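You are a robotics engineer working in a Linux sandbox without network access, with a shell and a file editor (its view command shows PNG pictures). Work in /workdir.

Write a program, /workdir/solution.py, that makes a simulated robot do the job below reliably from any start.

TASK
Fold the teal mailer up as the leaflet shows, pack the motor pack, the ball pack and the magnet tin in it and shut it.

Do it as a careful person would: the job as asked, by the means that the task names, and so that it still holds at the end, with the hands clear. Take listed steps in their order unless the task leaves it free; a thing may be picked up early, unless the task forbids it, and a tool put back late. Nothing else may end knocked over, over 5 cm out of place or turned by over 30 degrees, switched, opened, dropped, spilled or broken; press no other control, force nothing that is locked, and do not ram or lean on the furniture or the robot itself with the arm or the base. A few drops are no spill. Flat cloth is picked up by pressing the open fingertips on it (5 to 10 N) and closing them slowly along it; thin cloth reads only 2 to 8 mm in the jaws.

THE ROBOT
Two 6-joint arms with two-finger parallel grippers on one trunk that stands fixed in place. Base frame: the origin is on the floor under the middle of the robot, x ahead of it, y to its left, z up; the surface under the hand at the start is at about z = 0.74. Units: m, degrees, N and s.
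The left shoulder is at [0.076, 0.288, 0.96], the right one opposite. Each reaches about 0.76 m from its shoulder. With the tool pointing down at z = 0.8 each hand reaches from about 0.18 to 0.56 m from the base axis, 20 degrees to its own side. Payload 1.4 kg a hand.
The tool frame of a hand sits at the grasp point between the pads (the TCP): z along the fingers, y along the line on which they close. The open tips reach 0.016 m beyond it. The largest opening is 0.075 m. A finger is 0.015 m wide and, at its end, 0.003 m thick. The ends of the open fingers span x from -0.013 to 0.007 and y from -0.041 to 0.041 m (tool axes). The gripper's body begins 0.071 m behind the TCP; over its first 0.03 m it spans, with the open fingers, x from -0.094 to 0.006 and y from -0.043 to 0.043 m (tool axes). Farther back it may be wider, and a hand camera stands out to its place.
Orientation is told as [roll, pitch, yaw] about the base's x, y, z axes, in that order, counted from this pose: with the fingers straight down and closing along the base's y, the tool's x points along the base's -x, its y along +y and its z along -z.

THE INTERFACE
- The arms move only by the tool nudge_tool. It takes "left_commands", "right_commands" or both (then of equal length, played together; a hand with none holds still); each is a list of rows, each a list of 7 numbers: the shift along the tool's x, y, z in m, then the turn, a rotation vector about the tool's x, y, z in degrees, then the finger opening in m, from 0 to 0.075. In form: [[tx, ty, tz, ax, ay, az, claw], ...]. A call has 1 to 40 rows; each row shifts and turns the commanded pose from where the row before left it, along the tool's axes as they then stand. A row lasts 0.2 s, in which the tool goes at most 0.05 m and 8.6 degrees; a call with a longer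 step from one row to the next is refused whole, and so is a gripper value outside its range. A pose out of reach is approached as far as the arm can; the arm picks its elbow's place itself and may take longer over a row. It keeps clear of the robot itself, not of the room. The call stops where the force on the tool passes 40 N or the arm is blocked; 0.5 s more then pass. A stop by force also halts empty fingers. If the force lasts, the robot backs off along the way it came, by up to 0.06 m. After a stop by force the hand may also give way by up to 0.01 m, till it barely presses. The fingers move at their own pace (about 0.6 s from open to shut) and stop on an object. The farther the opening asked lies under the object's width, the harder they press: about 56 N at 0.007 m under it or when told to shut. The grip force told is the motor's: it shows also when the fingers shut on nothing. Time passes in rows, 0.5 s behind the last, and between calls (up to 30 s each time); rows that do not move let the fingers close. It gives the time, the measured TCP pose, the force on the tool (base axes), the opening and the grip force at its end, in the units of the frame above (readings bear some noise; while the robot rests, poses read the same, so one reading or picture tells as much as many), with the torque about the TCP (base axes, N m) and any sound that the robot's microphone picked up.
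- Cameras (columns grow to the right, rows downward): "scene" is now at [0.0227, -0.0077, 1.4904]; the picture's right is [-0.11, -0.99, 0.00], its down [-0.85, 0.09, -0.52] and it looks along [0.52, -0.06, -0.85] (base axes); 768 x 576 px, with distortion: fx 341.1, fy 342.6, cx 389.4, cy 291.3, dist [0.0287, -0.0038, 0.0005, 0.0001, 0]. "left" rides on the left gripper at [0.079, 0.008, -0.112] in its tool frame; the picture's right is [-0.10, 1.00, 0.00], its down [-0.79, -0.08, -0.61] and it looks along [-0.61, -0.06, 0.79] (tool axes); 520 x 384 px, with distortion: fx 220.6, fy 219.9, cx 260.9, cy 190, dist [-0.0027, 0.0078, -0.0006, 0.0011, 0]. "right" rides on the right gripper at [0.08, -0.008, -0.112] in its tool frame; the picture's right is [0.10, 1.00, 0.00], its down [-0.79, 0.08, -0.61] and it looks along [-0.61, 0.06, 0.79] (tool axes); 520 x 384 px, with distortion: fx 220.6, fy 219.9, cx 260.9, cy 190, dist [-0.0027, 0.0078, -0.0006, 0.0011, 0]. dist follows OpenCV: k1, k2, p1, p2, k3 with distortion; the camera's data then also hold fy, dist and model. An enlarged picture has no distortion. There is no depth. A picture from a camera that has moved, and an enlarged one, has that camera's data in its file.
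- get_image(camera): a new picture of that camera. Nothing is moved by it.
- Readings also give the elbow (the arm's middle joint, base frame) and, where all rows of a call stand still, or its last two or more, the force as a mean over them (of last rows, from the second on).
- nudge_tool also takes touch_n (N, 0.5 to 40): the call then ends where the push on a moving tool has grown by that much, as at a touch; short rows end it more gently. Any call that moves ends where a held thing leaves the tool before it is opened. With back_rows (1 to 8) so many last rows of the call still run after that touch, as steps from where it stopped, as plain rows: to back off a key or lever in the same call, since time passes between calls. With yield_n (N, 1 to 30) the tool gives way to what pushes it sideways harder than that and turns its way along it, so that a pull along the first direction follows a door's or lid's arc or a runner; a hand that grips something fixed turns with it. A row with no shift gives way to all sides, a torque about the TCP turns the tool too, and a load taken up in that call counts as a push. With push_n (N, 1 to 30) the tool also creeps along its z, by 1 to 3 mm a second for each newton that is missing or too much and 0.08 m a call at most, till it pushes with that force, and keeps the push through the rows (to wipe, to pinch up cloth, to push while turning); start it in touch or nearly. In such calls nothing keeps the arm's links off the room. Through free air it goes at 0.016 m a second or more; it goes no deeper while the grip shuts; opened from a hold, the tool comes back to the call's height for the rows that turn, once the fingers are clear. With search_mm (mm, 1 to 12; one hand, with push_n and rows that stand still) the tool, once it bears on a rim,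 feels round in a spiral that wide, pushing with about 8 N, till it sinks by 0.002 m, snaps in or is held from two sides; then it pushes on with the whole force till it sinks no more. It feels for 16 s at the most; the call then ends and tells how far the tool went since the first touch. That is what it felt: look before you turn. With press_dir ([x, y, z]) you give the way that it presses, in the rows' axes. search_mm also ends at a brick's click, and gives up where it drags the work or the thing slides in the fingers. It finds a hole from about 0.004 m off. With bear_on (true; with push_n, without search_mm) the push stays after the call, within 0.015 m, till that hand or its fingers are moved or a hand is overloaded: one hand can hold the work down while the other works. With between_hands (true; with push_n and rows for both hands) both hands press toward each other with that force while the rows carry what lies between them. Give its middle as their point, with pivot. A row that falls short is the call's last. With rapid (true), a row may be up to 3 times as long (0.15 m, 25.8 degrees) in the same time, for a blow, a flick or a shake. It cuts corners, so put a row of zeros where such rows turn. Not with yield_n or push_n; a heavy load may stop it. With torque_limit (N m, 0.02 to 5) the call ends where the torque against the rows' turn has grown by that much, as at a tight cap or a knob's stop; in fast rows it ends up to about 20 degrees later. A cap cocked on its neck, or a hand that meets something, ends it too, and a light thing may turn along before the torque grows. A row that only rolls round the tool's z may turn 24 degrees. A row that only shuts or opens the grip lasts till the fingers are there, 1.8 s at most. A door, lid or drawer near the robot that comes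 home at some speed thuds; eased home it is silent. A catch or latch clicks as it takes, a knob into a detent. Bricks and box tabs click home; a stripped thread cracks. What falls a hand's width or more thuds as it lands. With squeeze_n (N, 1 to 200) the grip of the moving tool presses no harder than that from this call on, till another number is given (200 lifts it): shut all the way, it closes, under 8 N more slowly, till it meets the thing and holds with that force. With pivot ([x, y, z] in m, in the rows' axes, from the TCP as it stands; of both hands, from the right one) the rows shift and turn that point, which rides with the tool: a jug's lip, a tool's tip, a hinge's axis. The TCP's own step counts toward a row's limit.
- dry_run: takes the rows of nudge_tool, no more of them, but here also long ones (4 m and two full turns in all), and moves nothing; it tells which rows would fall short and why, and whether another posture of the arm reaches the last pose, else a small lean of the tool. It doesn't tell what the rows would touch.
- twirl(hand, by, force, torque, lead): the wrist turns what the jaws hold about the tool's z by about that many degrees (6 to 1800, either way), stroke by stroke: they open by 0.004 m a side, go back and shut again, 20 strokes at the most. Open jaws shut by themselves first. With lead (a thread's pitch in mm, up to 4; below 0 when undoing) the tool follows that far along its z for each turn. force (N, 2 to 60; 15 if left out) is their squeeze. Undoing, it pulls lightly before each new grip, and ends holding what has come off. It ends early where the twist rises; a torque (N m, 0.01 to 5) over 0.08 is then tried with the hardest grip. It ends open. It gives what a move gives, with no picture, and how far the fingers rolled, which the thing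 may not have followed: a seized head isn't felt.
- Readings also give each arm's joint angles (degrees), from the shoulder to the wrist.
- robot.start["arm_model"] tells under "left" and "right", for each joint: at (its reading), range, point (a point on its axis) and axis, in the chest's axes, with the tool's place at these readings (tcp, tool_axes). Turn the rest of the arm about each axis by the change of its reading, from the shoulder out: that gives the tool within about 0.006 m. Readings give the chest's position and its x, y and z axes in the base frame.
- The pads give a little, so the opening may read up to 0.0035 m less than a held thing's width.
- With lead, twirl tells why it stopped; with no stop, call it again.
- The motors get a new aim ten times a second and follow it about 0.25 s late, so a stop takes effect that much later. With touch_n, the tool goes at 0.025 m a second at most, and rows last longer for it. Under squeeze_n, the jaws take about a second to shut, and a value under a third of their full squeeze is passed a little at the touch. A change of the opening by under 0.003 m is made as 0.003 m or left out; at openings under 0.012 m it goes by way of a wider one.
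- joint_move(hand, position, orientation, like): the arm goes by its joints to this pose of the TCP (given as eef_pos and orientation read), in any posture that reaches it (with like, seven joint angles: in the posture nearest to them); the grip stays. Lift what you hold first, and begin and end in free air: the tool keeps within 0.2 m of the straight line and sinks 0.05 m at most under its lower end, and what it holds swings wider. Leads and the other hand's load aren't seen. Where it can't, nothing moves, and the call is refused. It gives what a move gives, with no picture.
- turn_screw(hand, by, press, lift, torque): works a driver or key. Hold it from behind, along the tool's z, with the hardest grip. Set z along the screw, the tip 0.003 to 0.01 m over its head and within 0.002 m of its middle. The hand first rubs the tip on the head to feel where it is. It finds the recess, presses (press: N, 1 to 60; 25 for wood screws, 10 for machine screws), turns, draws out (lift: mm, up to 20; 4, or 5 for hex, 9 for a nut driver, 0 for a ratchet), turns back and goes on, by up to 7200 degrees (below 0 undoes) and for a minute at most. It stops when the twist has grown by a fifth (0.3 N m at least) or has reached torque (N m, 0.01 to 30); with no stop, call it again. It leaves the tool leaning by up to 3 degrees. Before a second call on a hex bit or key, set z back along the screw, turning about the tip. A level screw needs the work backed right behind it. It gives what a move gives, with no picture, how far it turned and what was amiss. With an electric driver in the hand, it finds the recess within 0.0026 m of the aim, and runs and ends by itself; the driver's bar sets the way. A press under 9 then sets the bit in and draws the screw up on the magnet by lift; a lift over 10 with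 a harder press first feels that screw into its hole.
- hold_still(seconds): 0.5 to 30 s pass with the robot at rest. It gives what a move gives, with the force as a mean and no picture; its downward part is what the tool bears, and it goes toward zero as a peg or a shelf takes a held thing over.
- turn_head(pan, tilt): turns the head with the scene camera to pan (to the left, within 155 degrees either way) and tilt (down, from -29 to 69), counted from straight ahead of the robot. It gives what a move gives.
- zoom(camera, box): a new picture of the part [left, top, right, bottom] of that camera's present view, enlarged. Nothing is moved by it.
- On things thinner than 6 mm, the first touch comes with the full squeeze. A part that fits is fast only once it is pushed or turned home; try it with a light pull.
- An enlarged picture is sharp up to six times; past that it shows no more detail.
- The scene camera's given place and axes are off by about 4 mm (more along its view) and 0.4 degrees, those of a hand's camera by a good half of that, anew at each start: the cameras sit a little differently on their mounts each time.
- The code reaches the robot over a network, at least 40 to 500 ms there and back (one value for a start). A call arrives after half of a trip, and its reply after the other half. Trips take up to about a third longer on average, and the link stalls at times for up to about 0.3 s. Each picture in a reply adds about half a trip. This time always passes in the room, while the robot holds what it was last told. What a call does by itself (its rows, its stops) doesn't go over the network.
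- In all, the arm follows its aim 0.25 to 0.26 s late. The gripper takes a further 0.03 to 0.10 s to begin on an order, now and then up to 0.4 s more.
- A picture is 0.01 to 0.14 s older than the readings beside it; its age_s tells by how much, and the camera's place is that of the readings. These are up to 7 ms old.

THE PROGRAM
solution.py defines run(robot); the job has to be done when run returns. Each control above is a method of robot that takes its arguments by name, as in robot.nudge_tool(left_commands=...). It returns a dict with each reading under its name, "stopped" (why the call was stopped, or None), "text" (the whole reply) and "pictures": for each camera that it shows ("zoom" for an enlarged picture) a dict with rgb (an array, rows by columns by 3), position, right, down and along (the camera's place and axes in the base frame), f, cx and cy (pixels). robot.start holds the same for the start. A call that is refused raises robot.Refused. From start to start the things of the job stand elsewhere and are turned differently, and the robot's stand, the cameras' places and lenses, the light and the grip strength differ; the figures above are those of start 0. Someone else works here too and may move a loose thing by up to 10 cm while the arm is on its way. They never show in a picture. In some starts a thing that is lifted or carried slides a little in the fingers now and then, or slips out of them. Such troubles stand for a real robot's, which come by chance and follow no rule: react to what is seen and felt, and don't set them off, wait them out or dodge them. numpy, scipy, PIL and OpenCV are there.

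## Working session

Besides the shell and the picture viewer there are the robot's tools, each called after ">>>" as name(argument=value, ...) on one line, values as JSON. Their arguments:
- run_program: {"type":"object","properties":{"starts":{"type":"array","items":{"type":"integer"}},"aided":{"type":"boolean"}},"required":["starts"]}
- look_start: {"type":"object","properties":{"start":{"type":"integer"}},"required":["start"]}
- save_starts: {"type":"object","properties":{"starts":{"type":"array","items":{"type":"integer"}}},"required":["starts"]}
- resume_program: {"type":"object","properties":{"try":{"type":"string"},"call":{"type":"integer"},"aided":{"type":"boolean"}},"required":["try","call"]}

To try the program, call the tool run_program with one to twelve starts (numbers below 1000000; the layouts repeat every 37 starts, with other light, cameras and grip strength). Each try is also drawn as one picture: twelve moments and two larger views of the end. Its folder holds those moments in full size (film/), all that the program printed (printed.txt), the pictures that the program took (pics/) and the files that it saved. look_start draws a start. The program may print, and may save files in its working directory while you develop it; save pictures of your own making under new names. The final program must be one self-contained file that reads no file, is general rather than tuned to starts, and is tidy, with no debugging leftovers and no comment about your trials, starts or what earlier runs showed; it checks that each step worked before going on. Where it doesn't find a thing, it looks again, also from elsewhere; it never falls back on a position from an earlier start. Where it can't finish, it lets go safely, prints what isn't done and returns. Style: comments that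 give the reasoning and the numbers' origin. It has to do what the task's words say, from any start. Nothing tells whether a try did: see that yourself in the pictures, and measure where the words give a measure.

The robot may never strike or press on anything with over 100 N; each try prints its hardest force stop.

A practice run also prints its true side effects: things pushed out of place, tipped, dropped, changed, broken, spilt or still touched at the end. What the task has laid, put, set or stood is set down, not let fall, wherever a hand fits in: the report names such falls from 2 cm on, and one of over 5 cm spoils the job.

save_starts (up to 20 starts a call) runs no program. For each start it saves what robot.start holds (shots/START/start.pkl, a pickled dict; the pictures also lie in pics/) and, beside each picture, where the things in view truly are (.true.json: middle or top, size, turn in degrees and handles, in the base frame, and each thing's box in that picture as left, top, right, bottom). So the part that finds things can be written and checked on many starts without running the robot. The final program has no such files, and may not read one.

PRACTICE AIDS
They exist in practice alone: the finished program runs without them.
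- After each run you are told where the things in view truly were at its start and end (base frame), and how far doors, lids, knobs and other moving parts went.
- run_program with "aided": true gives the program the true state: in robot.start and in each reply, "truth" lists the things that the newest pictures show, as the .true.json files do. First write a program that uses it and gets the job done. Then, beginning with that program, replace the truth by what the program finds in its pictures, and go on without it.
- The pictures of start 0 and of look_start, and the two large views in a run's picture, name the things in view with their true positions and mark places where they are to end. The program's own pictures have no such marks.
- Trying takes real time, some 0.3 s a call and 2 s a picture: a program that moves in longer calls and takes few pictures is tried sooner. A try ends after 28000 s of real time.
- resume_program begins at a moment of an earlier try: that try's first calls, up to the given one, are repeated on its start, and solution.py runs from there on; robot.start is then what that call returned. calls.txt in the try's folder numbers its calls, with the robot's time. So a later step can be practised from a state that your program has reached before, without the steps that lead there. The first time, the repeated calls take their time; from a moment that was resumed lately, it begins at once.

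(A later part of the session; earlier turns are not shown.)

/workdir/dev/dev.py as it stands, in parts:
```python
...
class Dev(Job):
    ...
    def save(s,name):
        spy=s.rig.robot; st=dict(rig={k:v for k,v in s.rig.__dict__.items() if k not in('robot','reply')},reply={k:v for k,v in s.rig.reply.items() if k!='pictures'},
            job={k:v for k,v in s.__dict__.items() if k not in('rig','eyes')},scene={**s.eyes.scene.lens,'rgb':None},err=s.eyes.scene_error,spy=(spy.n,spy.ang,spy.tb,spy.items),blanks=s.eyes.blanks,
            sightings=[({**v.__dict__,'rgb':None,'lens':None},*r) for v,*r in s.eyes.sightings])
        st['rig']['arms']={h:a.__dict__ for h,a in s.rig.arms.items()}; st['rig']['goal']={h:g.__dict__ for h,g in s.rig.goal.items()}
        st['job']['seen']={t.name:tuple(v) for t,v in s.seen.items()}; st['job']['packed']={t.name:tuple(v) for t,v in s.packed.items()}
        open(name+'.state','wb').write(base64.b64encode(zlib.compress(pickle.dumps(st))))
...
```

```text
truly, parts that move: teal mailer front wall turns from 90 (shut) to 0 (open) degrees: 0 at the start, 0 to 148.8 on the way, 89.2 at the end; teal mailer left inner wall turns from 90 (shut) to 0 (open) degrees: 0 at the start, 0 to 108.6 on the way, 97.7 at the end; teal mailer left wall top turns from 90 (shut) to 0 (open) degrees: 0 at the start, -0.8 to 98.6 on the way, 81.5 at the end; teal mailer left front ear turns from 90 (shut) to 0 (open) degrees: -0 at the start, -29.1 to 149.1 on the way, 89.5 at the end; teal mailer right front ear turns from 90 (shut) to 0 (open) degrees: -0 at the start, -29.1 to 152.2 on the way, 89.5 at the end; teal mailer left outer wall turns from 90 (shut) to 0 (open) degrees: -0 at the start, -0.2 to 89.9 on the way, 89.6 at the end; teal mailer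 left back ear turns from 90 (shut) to 0 (open) degrees: 0 at the start, -49.8 to 148.1 on the way, 89.5 at the end; teal mailer left lid wing turns from 90 (shut) to 0 (open) degrees: 0 at the start, 0 to 155.7 on the way, 92.8 at the end
The mailer is folded, packed and shut.

start 35: the program ran to its end; ended at 822 s after 319 calls; force stops 0; side effects: none; picture: runs/090_start35/film.png
truly, at the start (base frame, m): teal mailer middle [0.439, -0.117, 0.741], turned -64.0 degrees; motor pack middle [0.388, 0.3, 0.749], turned 25.0 degrees; teal mailer inside top [0.443, -0.115, 0.743], turned -64.0 degrees; ball pack middle [0.482, 0.355, 0.748], turned -172.0 degrees; magnet tin middle [0.431, -0.322, 0.748], turned 131.0 degrees; teal mailer front wall middle [0.363, -0.153, 0.741], turned to 0.0 degrees (shut 90.0, open 0.0); teal mailer left front ear middle [0.312, -0.046, 0.741], turned to -0.0 degrees (shut 90.0, open 0.0); teal mailer left inner wall middle [0.353, 0.063, 0.741], turned to 0.0 degrees (shut 90.0, open 0.0); teal mailer left wall top middle [0.368, 0.032, 0.741], turned to 0.0 degrees (shut 90.0, open 0.0); teal mailer left outer wall middle [0.383, 0.001, 0.741], turned to -0.0 degrees (shut 90.0, open 0.0); teal mailer right front ear middle [0.415, -0.26, 0.741], turned to -0.0 degrees (shut 90.0, open 0.0); teal mailer right outer wall middle [0.496, -0.234, 0.741], turned to -0.0 degrees (shut 90.0, open 0.0); teal mailer back wall middle [0.517, -0.08, 0.741], turned to -0.0 degrees (shut 90.0, open 0.0); teal mailer left back ear middle [0.464, 0.027, 0.741], turned to 0.0 degrees (shut 90.0, open 0.0); teal mailer right wall top middle [0.511, -0.265, 0.741], turned to 0.0 degrees (shut 90.0, open 0.0);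 teal mailer right back ear middle [0.567, -0.187, 0.741], turned to 0.0 degrees (shut 90.0, open 0.0)
truly, at the end (base frame, m): teal mailer middle [0.385, -0.004, 0.741], turned -91.0 degrees; ball pack middle [0.381, -0.053, 0.751], turned 178.0 degrees; teal mailer right wall top middle [0.383, -0.099, 0.805], turned to 83.2 degrees (shut 90.0, open 0.0); teal mailer left wall top middle [0.387, 0.091, 0.805], turned to 82.0 degrees (shut 90.0, open 0.0); teal mailer right outer wall middle [0.383, -0.102, 0.773], turned to 89.6 degrees (shut 90.0, open 0.0); teal mailer left outer wall middle [0.387, 0.095, 0.773], turned to 89.6 degrees (shut 90.0, open 0.0); teal mailer right inner wall middle [0.383, -0.095, 0.774], turned to 96.1 degrees (shut 90.0, open 0.0); teal mailer right front ear middle [0.352, -0.098, 0.772], turned to 89.5 degrees (shut 90.0, open 0.0); teal mailer right lid wing middle [0.384, -0.09, 0.779], turned to 91.2 degrees (shut 90.0, open 0.0); teal mailer left lid wing middle [0.388, 0.084, 0.779], turned to 89.1 degrees (shut 90.0, open 0.0); teal mailer left inner wall middle [0.387, 0.088, 0.774], turned to 97.3 degrees (shut 90.0, open 0.0); teal mailer left front ear middle [0.356, 0.092, 0.772], turned to 89.5 degrees (shut 90.0, open 0.0); teal mailer lid middle [0.385, -0.004, 0.802], turned to 91.4 degrees (shut 90.0, open 0.0); teal mailer front wall middle [0.331, -0.003, 0.773], turned to 89.2 degrees (shut 90.0, open 0.0); teal mailer tuck flap middle [0.334, -0.003, 0.772], turned to 88.2 degrees (shut 90.0, open 0.0); teal mailer back wall middle [0.438, -0.005, 0.773], turned to 91.2 degrees (shut 90.0, open 0.0)
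truly, parts that move: teal mailer front wall turns from 90 (shut) to 0 (open) degrees: 0 at the start, -1.1 to 150.7 on the way, 89.2 at the end; teal mailer left front ear turns from 90 (shut) to 0 (open) degrees: -0 at the start, -37.6 to 150.6 on the way, 89.5 at the end; teal mailer left inner wall turns from 90 (shut) to 0 (open) degrees: 0 at the start, 0 to 111.7 on the way, 97.3 at the end; teal mailer left wall top turns from 90 (shut) to 0 (open) degrees: 0 at the start, -0.7 to 98.5 on the way, 82 at the end; teal mailer left outer wall turns from 90 (shut) to 0 (open) degrees: -0 at the start, -0.2 to 90.1 on the way, 89.6 at the end; teal mailer right front ear turns from 90 (shut) to 0 (open) degrees: -0 at the start, -37.6 to 150.9 on the way, 89.5 at the end; teal mailer right outer wall turns from 90 (shut) to 0 (open) degrees: -0 at the start, -0.1 to 90.3 on the way, 89.6 at the end; teal mailer back wall turns from 90 (shut) to 0 (open) degrees: -0 at the start, -0 to 153 on the way, 91.2 at the end
The mailer is folded, packed and shut.
```

```bash
cd /workdir; cmp solution.py old/final_090.py && echo same; cat dev/ends.py; python3 dev/ends.py 090; ls -la /tmp/c.png; ls; wc solution.py
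```

```text
same
# montage: for each try, the scene picture after packing and the last close-up
import sys,glob,json,os,numpy as np
from PIL import Image,ImageDraw
ds=sorted(glob.glob('/workdir/runs/%s_start*'%sys.argv[1]),key=lambda d:int(d.split('start')[1]))
W,H=256,192; m=Image.new('RGB',(W*6,H*((len(ds)+2)//3)))
for i,d in enumerate(ds):
    fs=sorted(glob.glob(d+'/pics/*.png')); k=max(j for j,f in enumerate(fs) if f.endswith('scene.png'))
    for c,f in enumerate((fs[k-1] if fs[k-1].endswith('zoom.png') else fs[k+3],fs[-1])):
        im=Image.open(f).convert('RGB').resize((W,H),Image.LANCZOS); ImageDraw.Draw(im).text((3,3),d.split('start')[1],fill=(255,0,255)); m.paste(im,(W*(2*(i%3)+c),H*(i//3)))
m.save('/tmp/c.png')
-rw-r--r-- 1 agent agent 1699078 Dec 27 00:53 /tmp/c.png
dev
mk
old
pics
runs
shots
solution.py
src
start0
 1832 12672 95839 solution.py
```

View /tmp/c.png

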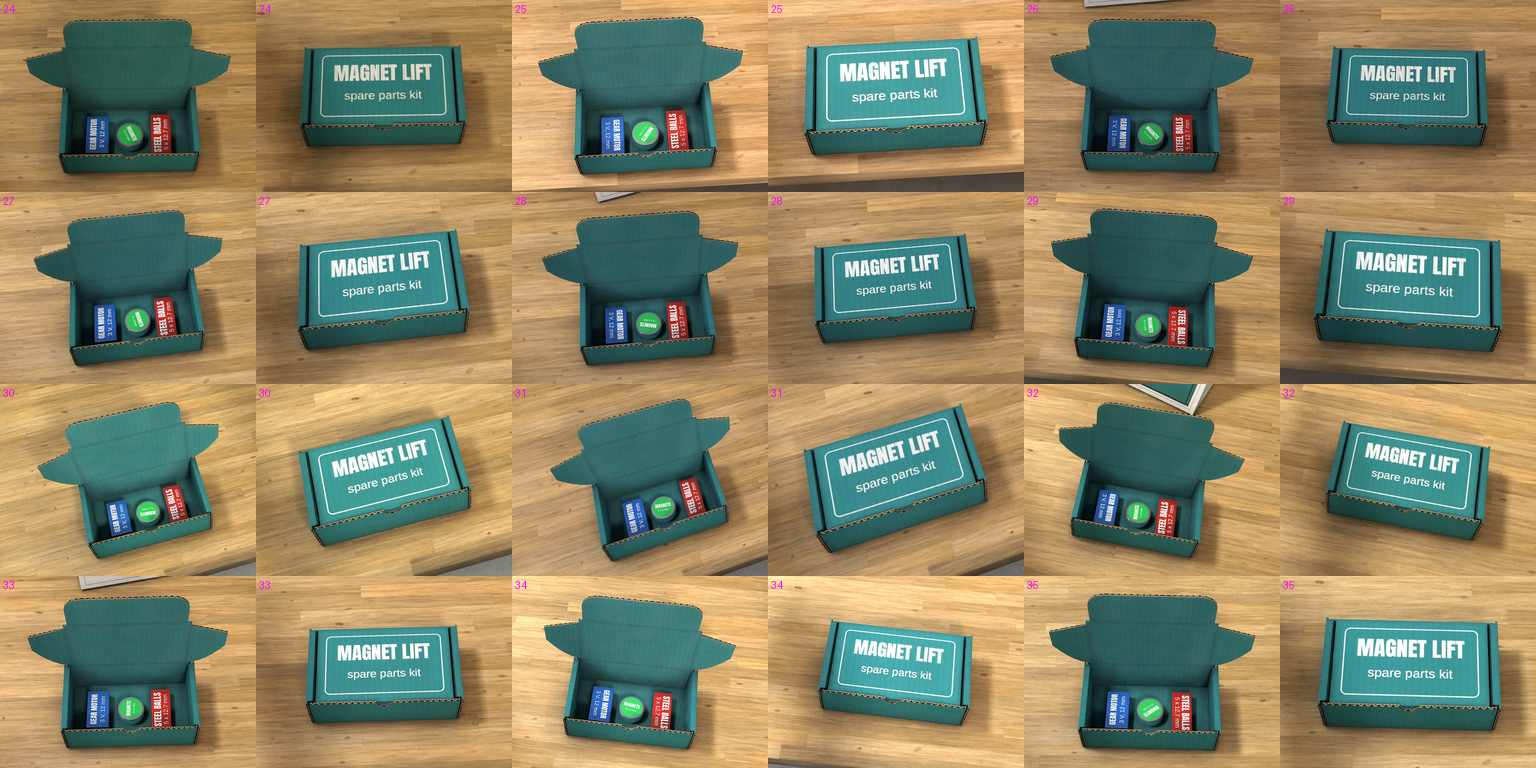

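```bash
cd /workdir; ls runs | grep ^090; cat runs/090_start30/printed.txt | head -60; ls runs/090_start30
```

```text
090_start24
090_start25
090_start26
090_start27
090_start28
090_start29
090_start30
090_start31
090_start32
090_start33
090_start34
090_start35
Trying to pack the motor pack: the motor pack is not between the fingers
The mailer is folded, packed and shut.
calls.txt
film
film.png
pics
printed.txt
solution.py
```

```bash
cd /workdir; cmp solution.py runs/090_start30/solution.py && echo same; ls runs/090_start30/pics | grep png | tr '\n' ' '; echo; cut -c1-150 runs/090_start30/calls.txt | sed -n 1,400p | awk 'NR>60' | head -120; grep -n "not between the fingers" -B45 -A12 solution.py | sed -n 1,110p
```

```text
same
000_left.png 000_right.png 000_scene.png 003_scene.png 004_zoom.png 007_left.png 008_right.png 012_left.png 013_right.png 016_left.png 018_right.png 022_left.png 023_right.png 026_left.png 027_right.png 031_left.png 032_right.png 036_left.png 037_right.png 040_scene.png 041_zoom.png 042_scene.png 043_scene.png 044_zoom.png 045_zoom.png 046_zoom.png 048_left.png 059_scene.png 060_zoom.png 061_zoom.png 062_zoom.png 064_left.png 075_scene.png 076_zoom.png 077_zoom.png 078_zoom.png 088_scene.png 089_zoom.png 098_scene.png 099_zoom.png 108_scene.png 109_zoom.png 117_scene.png 118_zoom.png 122_zoom.png 130_zoom.png 134_zoom.png 144_zoom.png 158_zoom.png 166_zoom.png 169_zoom.png 174_zoom.png 179_zoom.png 184_zoom.png 189_zoom.png 194_zoom.png 198_zoom.png 203_zoom.png 208_zoom.png 213_zoom.png 221_zoom.png 227_zoom.png 230_zoom.png 234_zoom.png 247_zoom.png 253_zoom.png 257_zoom.png 270_zoom.png 276_zoom.png 277_scene.png 278_zoom.png 279_zoom.png 280_zoom.png 282_left.png 292_scene.png 293_zoom.png 294_scene.png 295_zoom.png 296_zoom.png 297_zoom.png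 299_left.png 306_zoom.png 307_scene.png 308_zoom.png 309_zoom.png 310_zoom.png 312_left.png 319_zoom.png 320_scene.png 321_zoom.png 322_zoom.png 323_zoom.png 325_right.png 332_zoom.png 333_scene.png 334_zoom.png 335_zoom.png 336_zoom.png 337_zoom.png 341_zoom.png 345_zoom.png 352_zoom.png 356_zoom.png 360_zoom.png 370_zoom.png 375_zoom.png 387_zoom.png 
61 83.7 s nudge_tool
62 84.6 s nudge_tool
63 84.9 s get_image
64 85.3 s zoom
65 85.7 s zoom
66 86.1 s zoom
67 92.0 s nudge_tool
68 96.3 s nudge_tool
69 97.7 s nudge_tool
70 99.0 s nudge_tool
71 101.2 s nudge_tool
72 103.9 s nudge_tool
73 104.1 s get_image
74 104.7 s zoom
75 110.3 s nudge_tool
76 113.3 s nudge_tool
77 114.4 s nudge_tool
78 115.3 s nudge_tool
79 117.5 s nudge_tool
80 120.1 s nudge_tool
81 120.3 s get_image
82 120.9 s zoom
83 126.1 s nudge_tool
84 127.6 s nudge_tool
85 128.8 s nudge_tool
86 129.7 s nudge_tool
87 131.8 s nudge_tool
88 134.4 s nudge_tool
89 134.7 s get_image
90 135.3 s zoom
91 140.2 s nudge_tool
92 141.2 s nudge_tool
93 142.2 s nudge_tool
94 143.3 s nudge_tool
95 145.5 s nudge_tool
96 148.1 s nudge_tool
97 148.4 s get_image
98 149.0 s zoom
99 154.7 s nudge_tool
100 156.4 s nudge_tool
101 156.6 s zoom
102 161.9 s nudge_tool
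103 167.3 s nudge_tool
104 181.0 s hold_still
105 184.4 s nudge_tool
106 186.9 s nudge_tool
107 187.2 s zoom
108 190.4 s nudge_tool
109 193.2 s nudge_tool
110 193.4 s zoom
111 198.7 s nudge_tool
112 204.5 s nudge_tool
113 217.2 s hold_still
114 221.0 s nudge_tool
115 222.1 s nudge_tool
116 223.6 s nudge_tool
117 226.3 s nudge_tool
118 226.6 s zoom
119 232.8 s nudge_tool
120 234.3 s nudge_tool
121 243.3 s nudge_tool
122 244.7 s nudge_tool
123 249.4 s hold_still
124 253.1 s nudge_tool
125 256.1 s nudge_tool
126 268.9 s hold_still
127 275.9 s nudge_tool
128 278.4 s nudge_tool
129 278.6 s zoom
130 285.4 s nudge_tool
131 288.3 s nudge_tool
132 301.1 s hold_still
133 305.1 s nudge_tool
134 307.4 s nudge_tool
135 307.7 s zoom
136 311.0 s nudge_tool
137 313.4 s nudge_tool
138 313.6 s zoom
139 318.9 s nudge_tool
140 320.3 s nudge_tool
141 322.1 s nudge_tool
142 322.4 s zoom
143 329.5 s nudge_tool
144 335.3 s hold_still
145 338.2 s nudge_tool
146 338.5 s zoom
147 346.9 s nudge_tool
148 356.7 s hold_still
149 359.7 s nudge_tool
150 359.9 s zoom
151 368.4 s nudge_tool
152 378.2 s hold_still
153 381.6 s nudge_tool
154 381.8 s zoom
155 383.8 s nudge_tool
156 384.9 s nudge_tool
157 386.3 s nudge_tool
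158 388.9 s nudge_tool
159 389.1 s zoom
160 393.1 s nudge_tool
161 394.1 s nudge_tool
162 395.9 s nudge_tool
163 396.1 s zoom
164 403.2 s nudge_tool
165 409.0 s hold_still
166 411.8 s nudge_tool
167 412.0 s zoom
168 420.7 s nudge_tool
169 430.5 s hold_still
170 433.2 s nudge_tool
171 433.5 s zoom
172 441.8 s nudge_tool
173 451.5 s hold_still
174 454.9 s nudge_tool
175 455.1 s zoom
176 457.1 s nudge_tool
177 458.2 s nudge_tool
178 459.5 s nudge_tool
179 462.1 s nudge_tool
180 464.7 s nudge_tool
1117-            pose, folds = edges.fit(box, self.folds, spreads, reaches)
1118-            for name, (low, high) in unsure.items():
1119-                folds[name] = edges.scan(pose, folds, name, low, high)
1120-            pose, folds = edges.fit(pose, folds, spreads, (8, 6, 4, 2, 2))
1121-            found, due = edges.support(pose, folds)
1122-            fits.append((found - .5 * max(due, 100), pose, folds))
1123-        return max(fits, key=lambda fit: fit[0])
1124-
1125-    def look(self, unsure={}):
1126-        """Measures the box's place and its folds; the hands may hide part of it."""
1127-        if self.folds['back'] > 60 and not self.latched:   # any push may have set the free back wall back
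1128-            unsure = {'back': (60, 105), **unsure}
1129-        edges = Edges(self.eyes.close_up(self.card_points()))
1130-        score, box, folds = self.fitted(edges, self.box, unsure)
1131-        if score < 0:
1132-            raise Trouble('the mailer is not as it was expected')
1133-        self.box, self.folds = box, folds
1134-        return edges
1135-
1136-    def look_anew(self):
1137-        """With the hands parked: finds the box wherever it is, with any crease at any angle."""
1138-        view = self.eyes.whole('scene')
1139-        for _ in range(2):   # the silhouette of what stands up changes with the place
1140-            x, y, yaw = table_pose(self.box)
1141-            self.box, _ = find_card(view, self.folds, (x, y), np.arange(yaw - 45, yaw + 46, 3))
1142-        self.look({name: (-40 if 'ear' in name else -6, 112) for name in self.loose()})
1143-
1144-    def press_on(self, hand, T, gap):
1145-        """That hand's fingertips hold the blank down, with as much force as the arm gives steadily."""
1146-        if self.presser != hand:
1147-            self.let_go()
1148-            self.presser = hand
1149-            self.go({hand: pressing(T, 10, gap)})
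1150-            T = frame(p=-self.rig.FLEX * self.rig.felt(hand)[2] * EZ) @ self.own(hand, self.rig.where(hand))
1151-            self.go({hand: ramp(T, gap, -12 * EZ, -19 * EZ)})
1152-
1153-    def hold_front(self, hand, grip=FRONT_GRIP, stand=STAND):
1154-        """That hand pinches the front wall, takes the box to its stand, and presses it on the table."""
1155-        if self.holder != hand:
1156-            self.let_go()
1157-            self.look()
1158-            T = panel_frames(self.folds)['front'] @ grip
1159-            self.holder = hand
1160-            self.go({hand: [withdrawn(Way(T, 24), 85), Way(T, 24, pace=20), Way(T, 0)]})
1161-            if not 1 < self.rig.opening(hand) < 6:
1162:                raise Trouble('the front wall is not between the fingers')
1163-            self.box = stand
1164-            self.go({hand: [Way(frame(p=.5 * EZ) @ T, pace=8)]})
1165-            self.folds['front'] = 90.
1166-            T = panel_frames(self.folds)['front'] @ grip
1167-            self.go({hand: [Way(T)] + ramp(T, 0, 0 * EZ, -12 * EZ)})
1168-            self.look()
1169-
1170-    def set_in_place(self):
1171-        """Takes the box back to its stand, by the hand that reaches it; with steeper fingers if it lies askew."""
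1172-        def ease(option):
1173-            hand, grip = option
1174-            way = Way(panel_frames(self.folds)['front'] @ grip)
--
1294-            self.go({'right': [lifted(0, 0).shifted((0, -4, z), pace) for z, pace in ((100, 35), (40, 35), (6, 20), (0, 2))]
1295-                     + [lifted(0, push) for push in np.linspace(0, 10, 8)]})
1296-        except Trouble:
1297-            self.skim += 1.2
1298-            raise
1299-        self.go({'right': [lifted(a) for a in (.15, .3, .45, .6, .8, 1, 1.5, 2, 3, 4, 6, 8, 10, 12, 14, 16, 18, 20, 22, 24, 26, 28)]})
1300-        self.rig.rest(7)
1301-        down = [Way(lifted(a).T, force=push * EY) for a, push in ((24, 6), (20, 2), (16, 0))]
1302-        self.go({'right': down + [down[-1].shifted(-15 * EY), down[-1].shifted((90, -15, 60))]})
1303-        self.look({'bottom': (0, 30)})
1304-        if self.folds['bottom'] < 3:
1305-            self.skim -= .7
1306-
1307-    def lift_edge(self, overlap):
1308-        """The side of a finger, reaching so far below the edge, carries it up and over to 93 degrees."""
1309-        first = np.degrees(np.arcsin(front_edge(self.folds)[2] / 171))
1310-
1311-        def on_edge(a, push=0.):
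1312-            low = np.clip(1 - a / 25, 0, 1)   # down there the forearm has to keep off the trunk
1313-            R, depth = turn(EX * (6 - 5 * low)) @ stance(35 + 8 * low, 0, 0), overlap / cosd(35 + 8 * low)
1314-            return Way(at(R, front_edge({'bottom': a}), (6, -thickness(depth), -depth)), force=push * EY + .8 * cosd(a) * (push > 0) * EZ)
1315-
1316-        start = on_edge(first).shifted(-9 * EY)
1317-        self.go({'right': [start.shifted(100 * EZ), start.shifted(25 * EZ), start.shifted(0 * EZ, 10), Way(on_edge(first).T, force=5 * EY, pace=4)]})
1318-        angles = np.r_[np.arange(first, first + 12, 2), np.arange(first + 12, 91, 5), 93]
1319-        self.go({'right': [on_edge(a, np.interp(a, [15, 60, 90], [5, 2.6, 2.2])) for a in angles]})
1320-        self.rig.rest(13)
1321-        self.go({'right': [on_edge(a) for a in np.arange(85, 44, -5)] + [on_edge(45).shifted(by) for by in ((0, -20, 0), (60, -20, 50))]})
1322-        self.idle('right')
1323-        self.folds['bottom'] = 50.
1324-        self.look({'bottom': (0, 80)})
1325-
1326-    def fold_front(self):
1327-        """Pinches the raised front wall and sets the bottom down again, against which the wall is then folded."""
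1328-        self.let_go()
1329-        self.look()
1330-        raised, grip = self.folds['bottom'], pinch((45, -82), 132)
1331-        near = np.clip(place(self.box, (0, 278, 0))[0] + 25 - self.far_limit, 0, 8)   # the tuck must not catch behind
1332-
1333-        def holding(bottom, front, force=0., back=0., gap=0.):
1334-            return Way(frame(p=-back * EY) @ panel_frames({'bottom': bottom, 'front': front})['front'] @ grip, gap, -force * EZ, pace=15)
1335-
1336-        first = self.folds['front']
1337-        self.go({'right': [withdrawn(holding(raised, first, gap=30), 70), holding(raised, first, gap=30), holding(raised, first)]})
1338-        if not 1 < self.rig.opening('right') < 6:
1339:            raise Trouble('the front wall is not between the fingers')
1340-        self.folds.update(bottom=0., back=raised - 3, front=75.)
1341-        self.go({'right': [holding(raised, first, back=near)]
1342-                 + [holding(bottom, front, 4 * min(front / 20, 1), near) for bottom, front in through([(raised, first), (0, 90)], 13)]
1343-                 + [holding(0, front, 7, back) for front, back in through([(90, near), (128, 0)], 8)]})
1344-        self.rig.rest(12)
```

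```bash
cd /workdir; python3 - <<'E'
from PIL import Image, ImageDraw
d='runs/090_start30/pics/'
fs=['277_scene.png','282_left.png','292_scene.png','294_scene.png','299_left.png','306_zoom.png']
m=Image.new('RGB',(512*3,384*2))
for i,f in enumerate(fs):
    im=Image.open(d+f).convert('RGB').resize((512,384)); ImageDraw.Draw(im).text((3,3),f,fill=(255,0,255)); m.paste(im,(512*(i%3),384*(i//3)))
m.save('/tmp/d.png')
E
```

```text
(no output)
```

View /tmp/d.png

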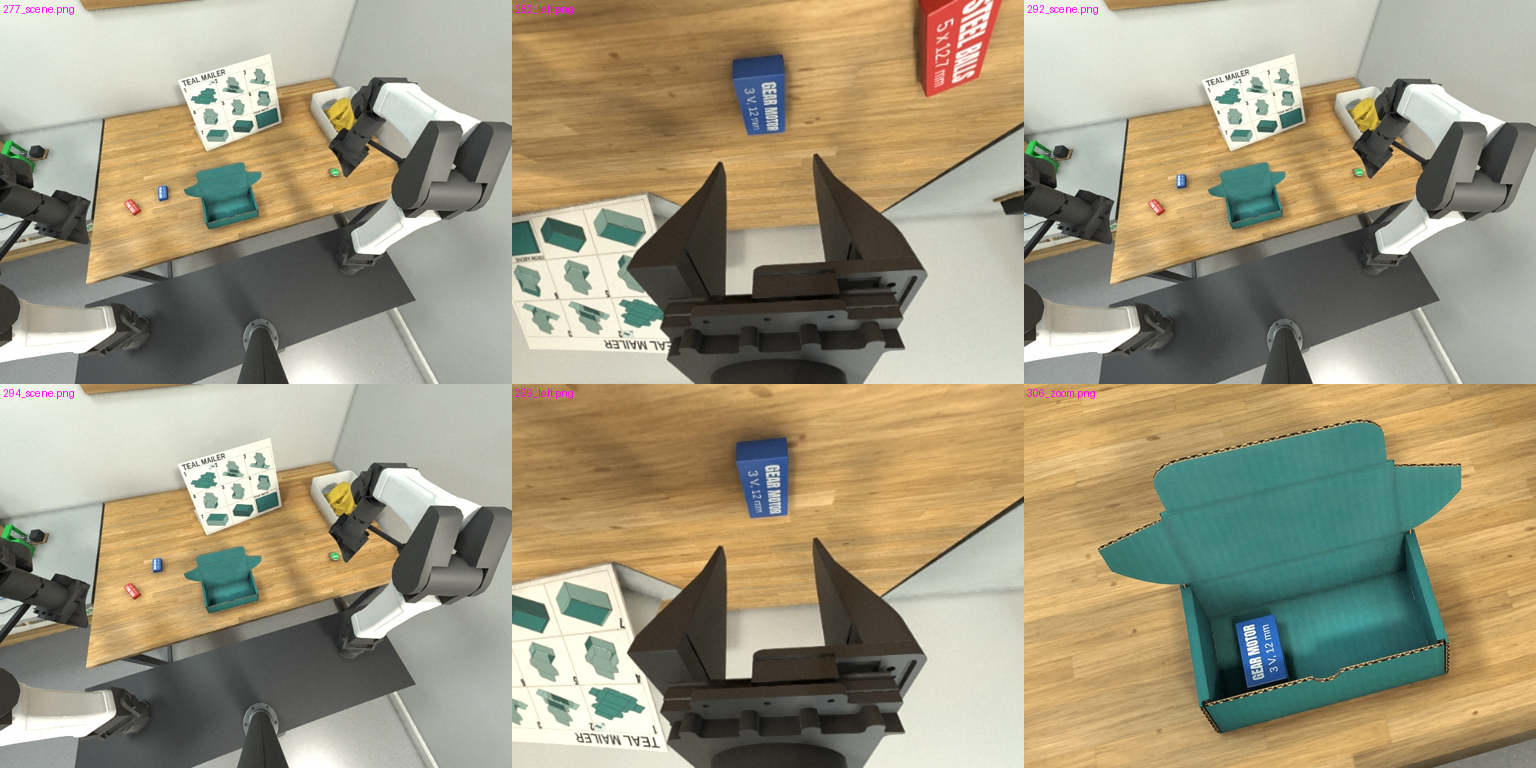

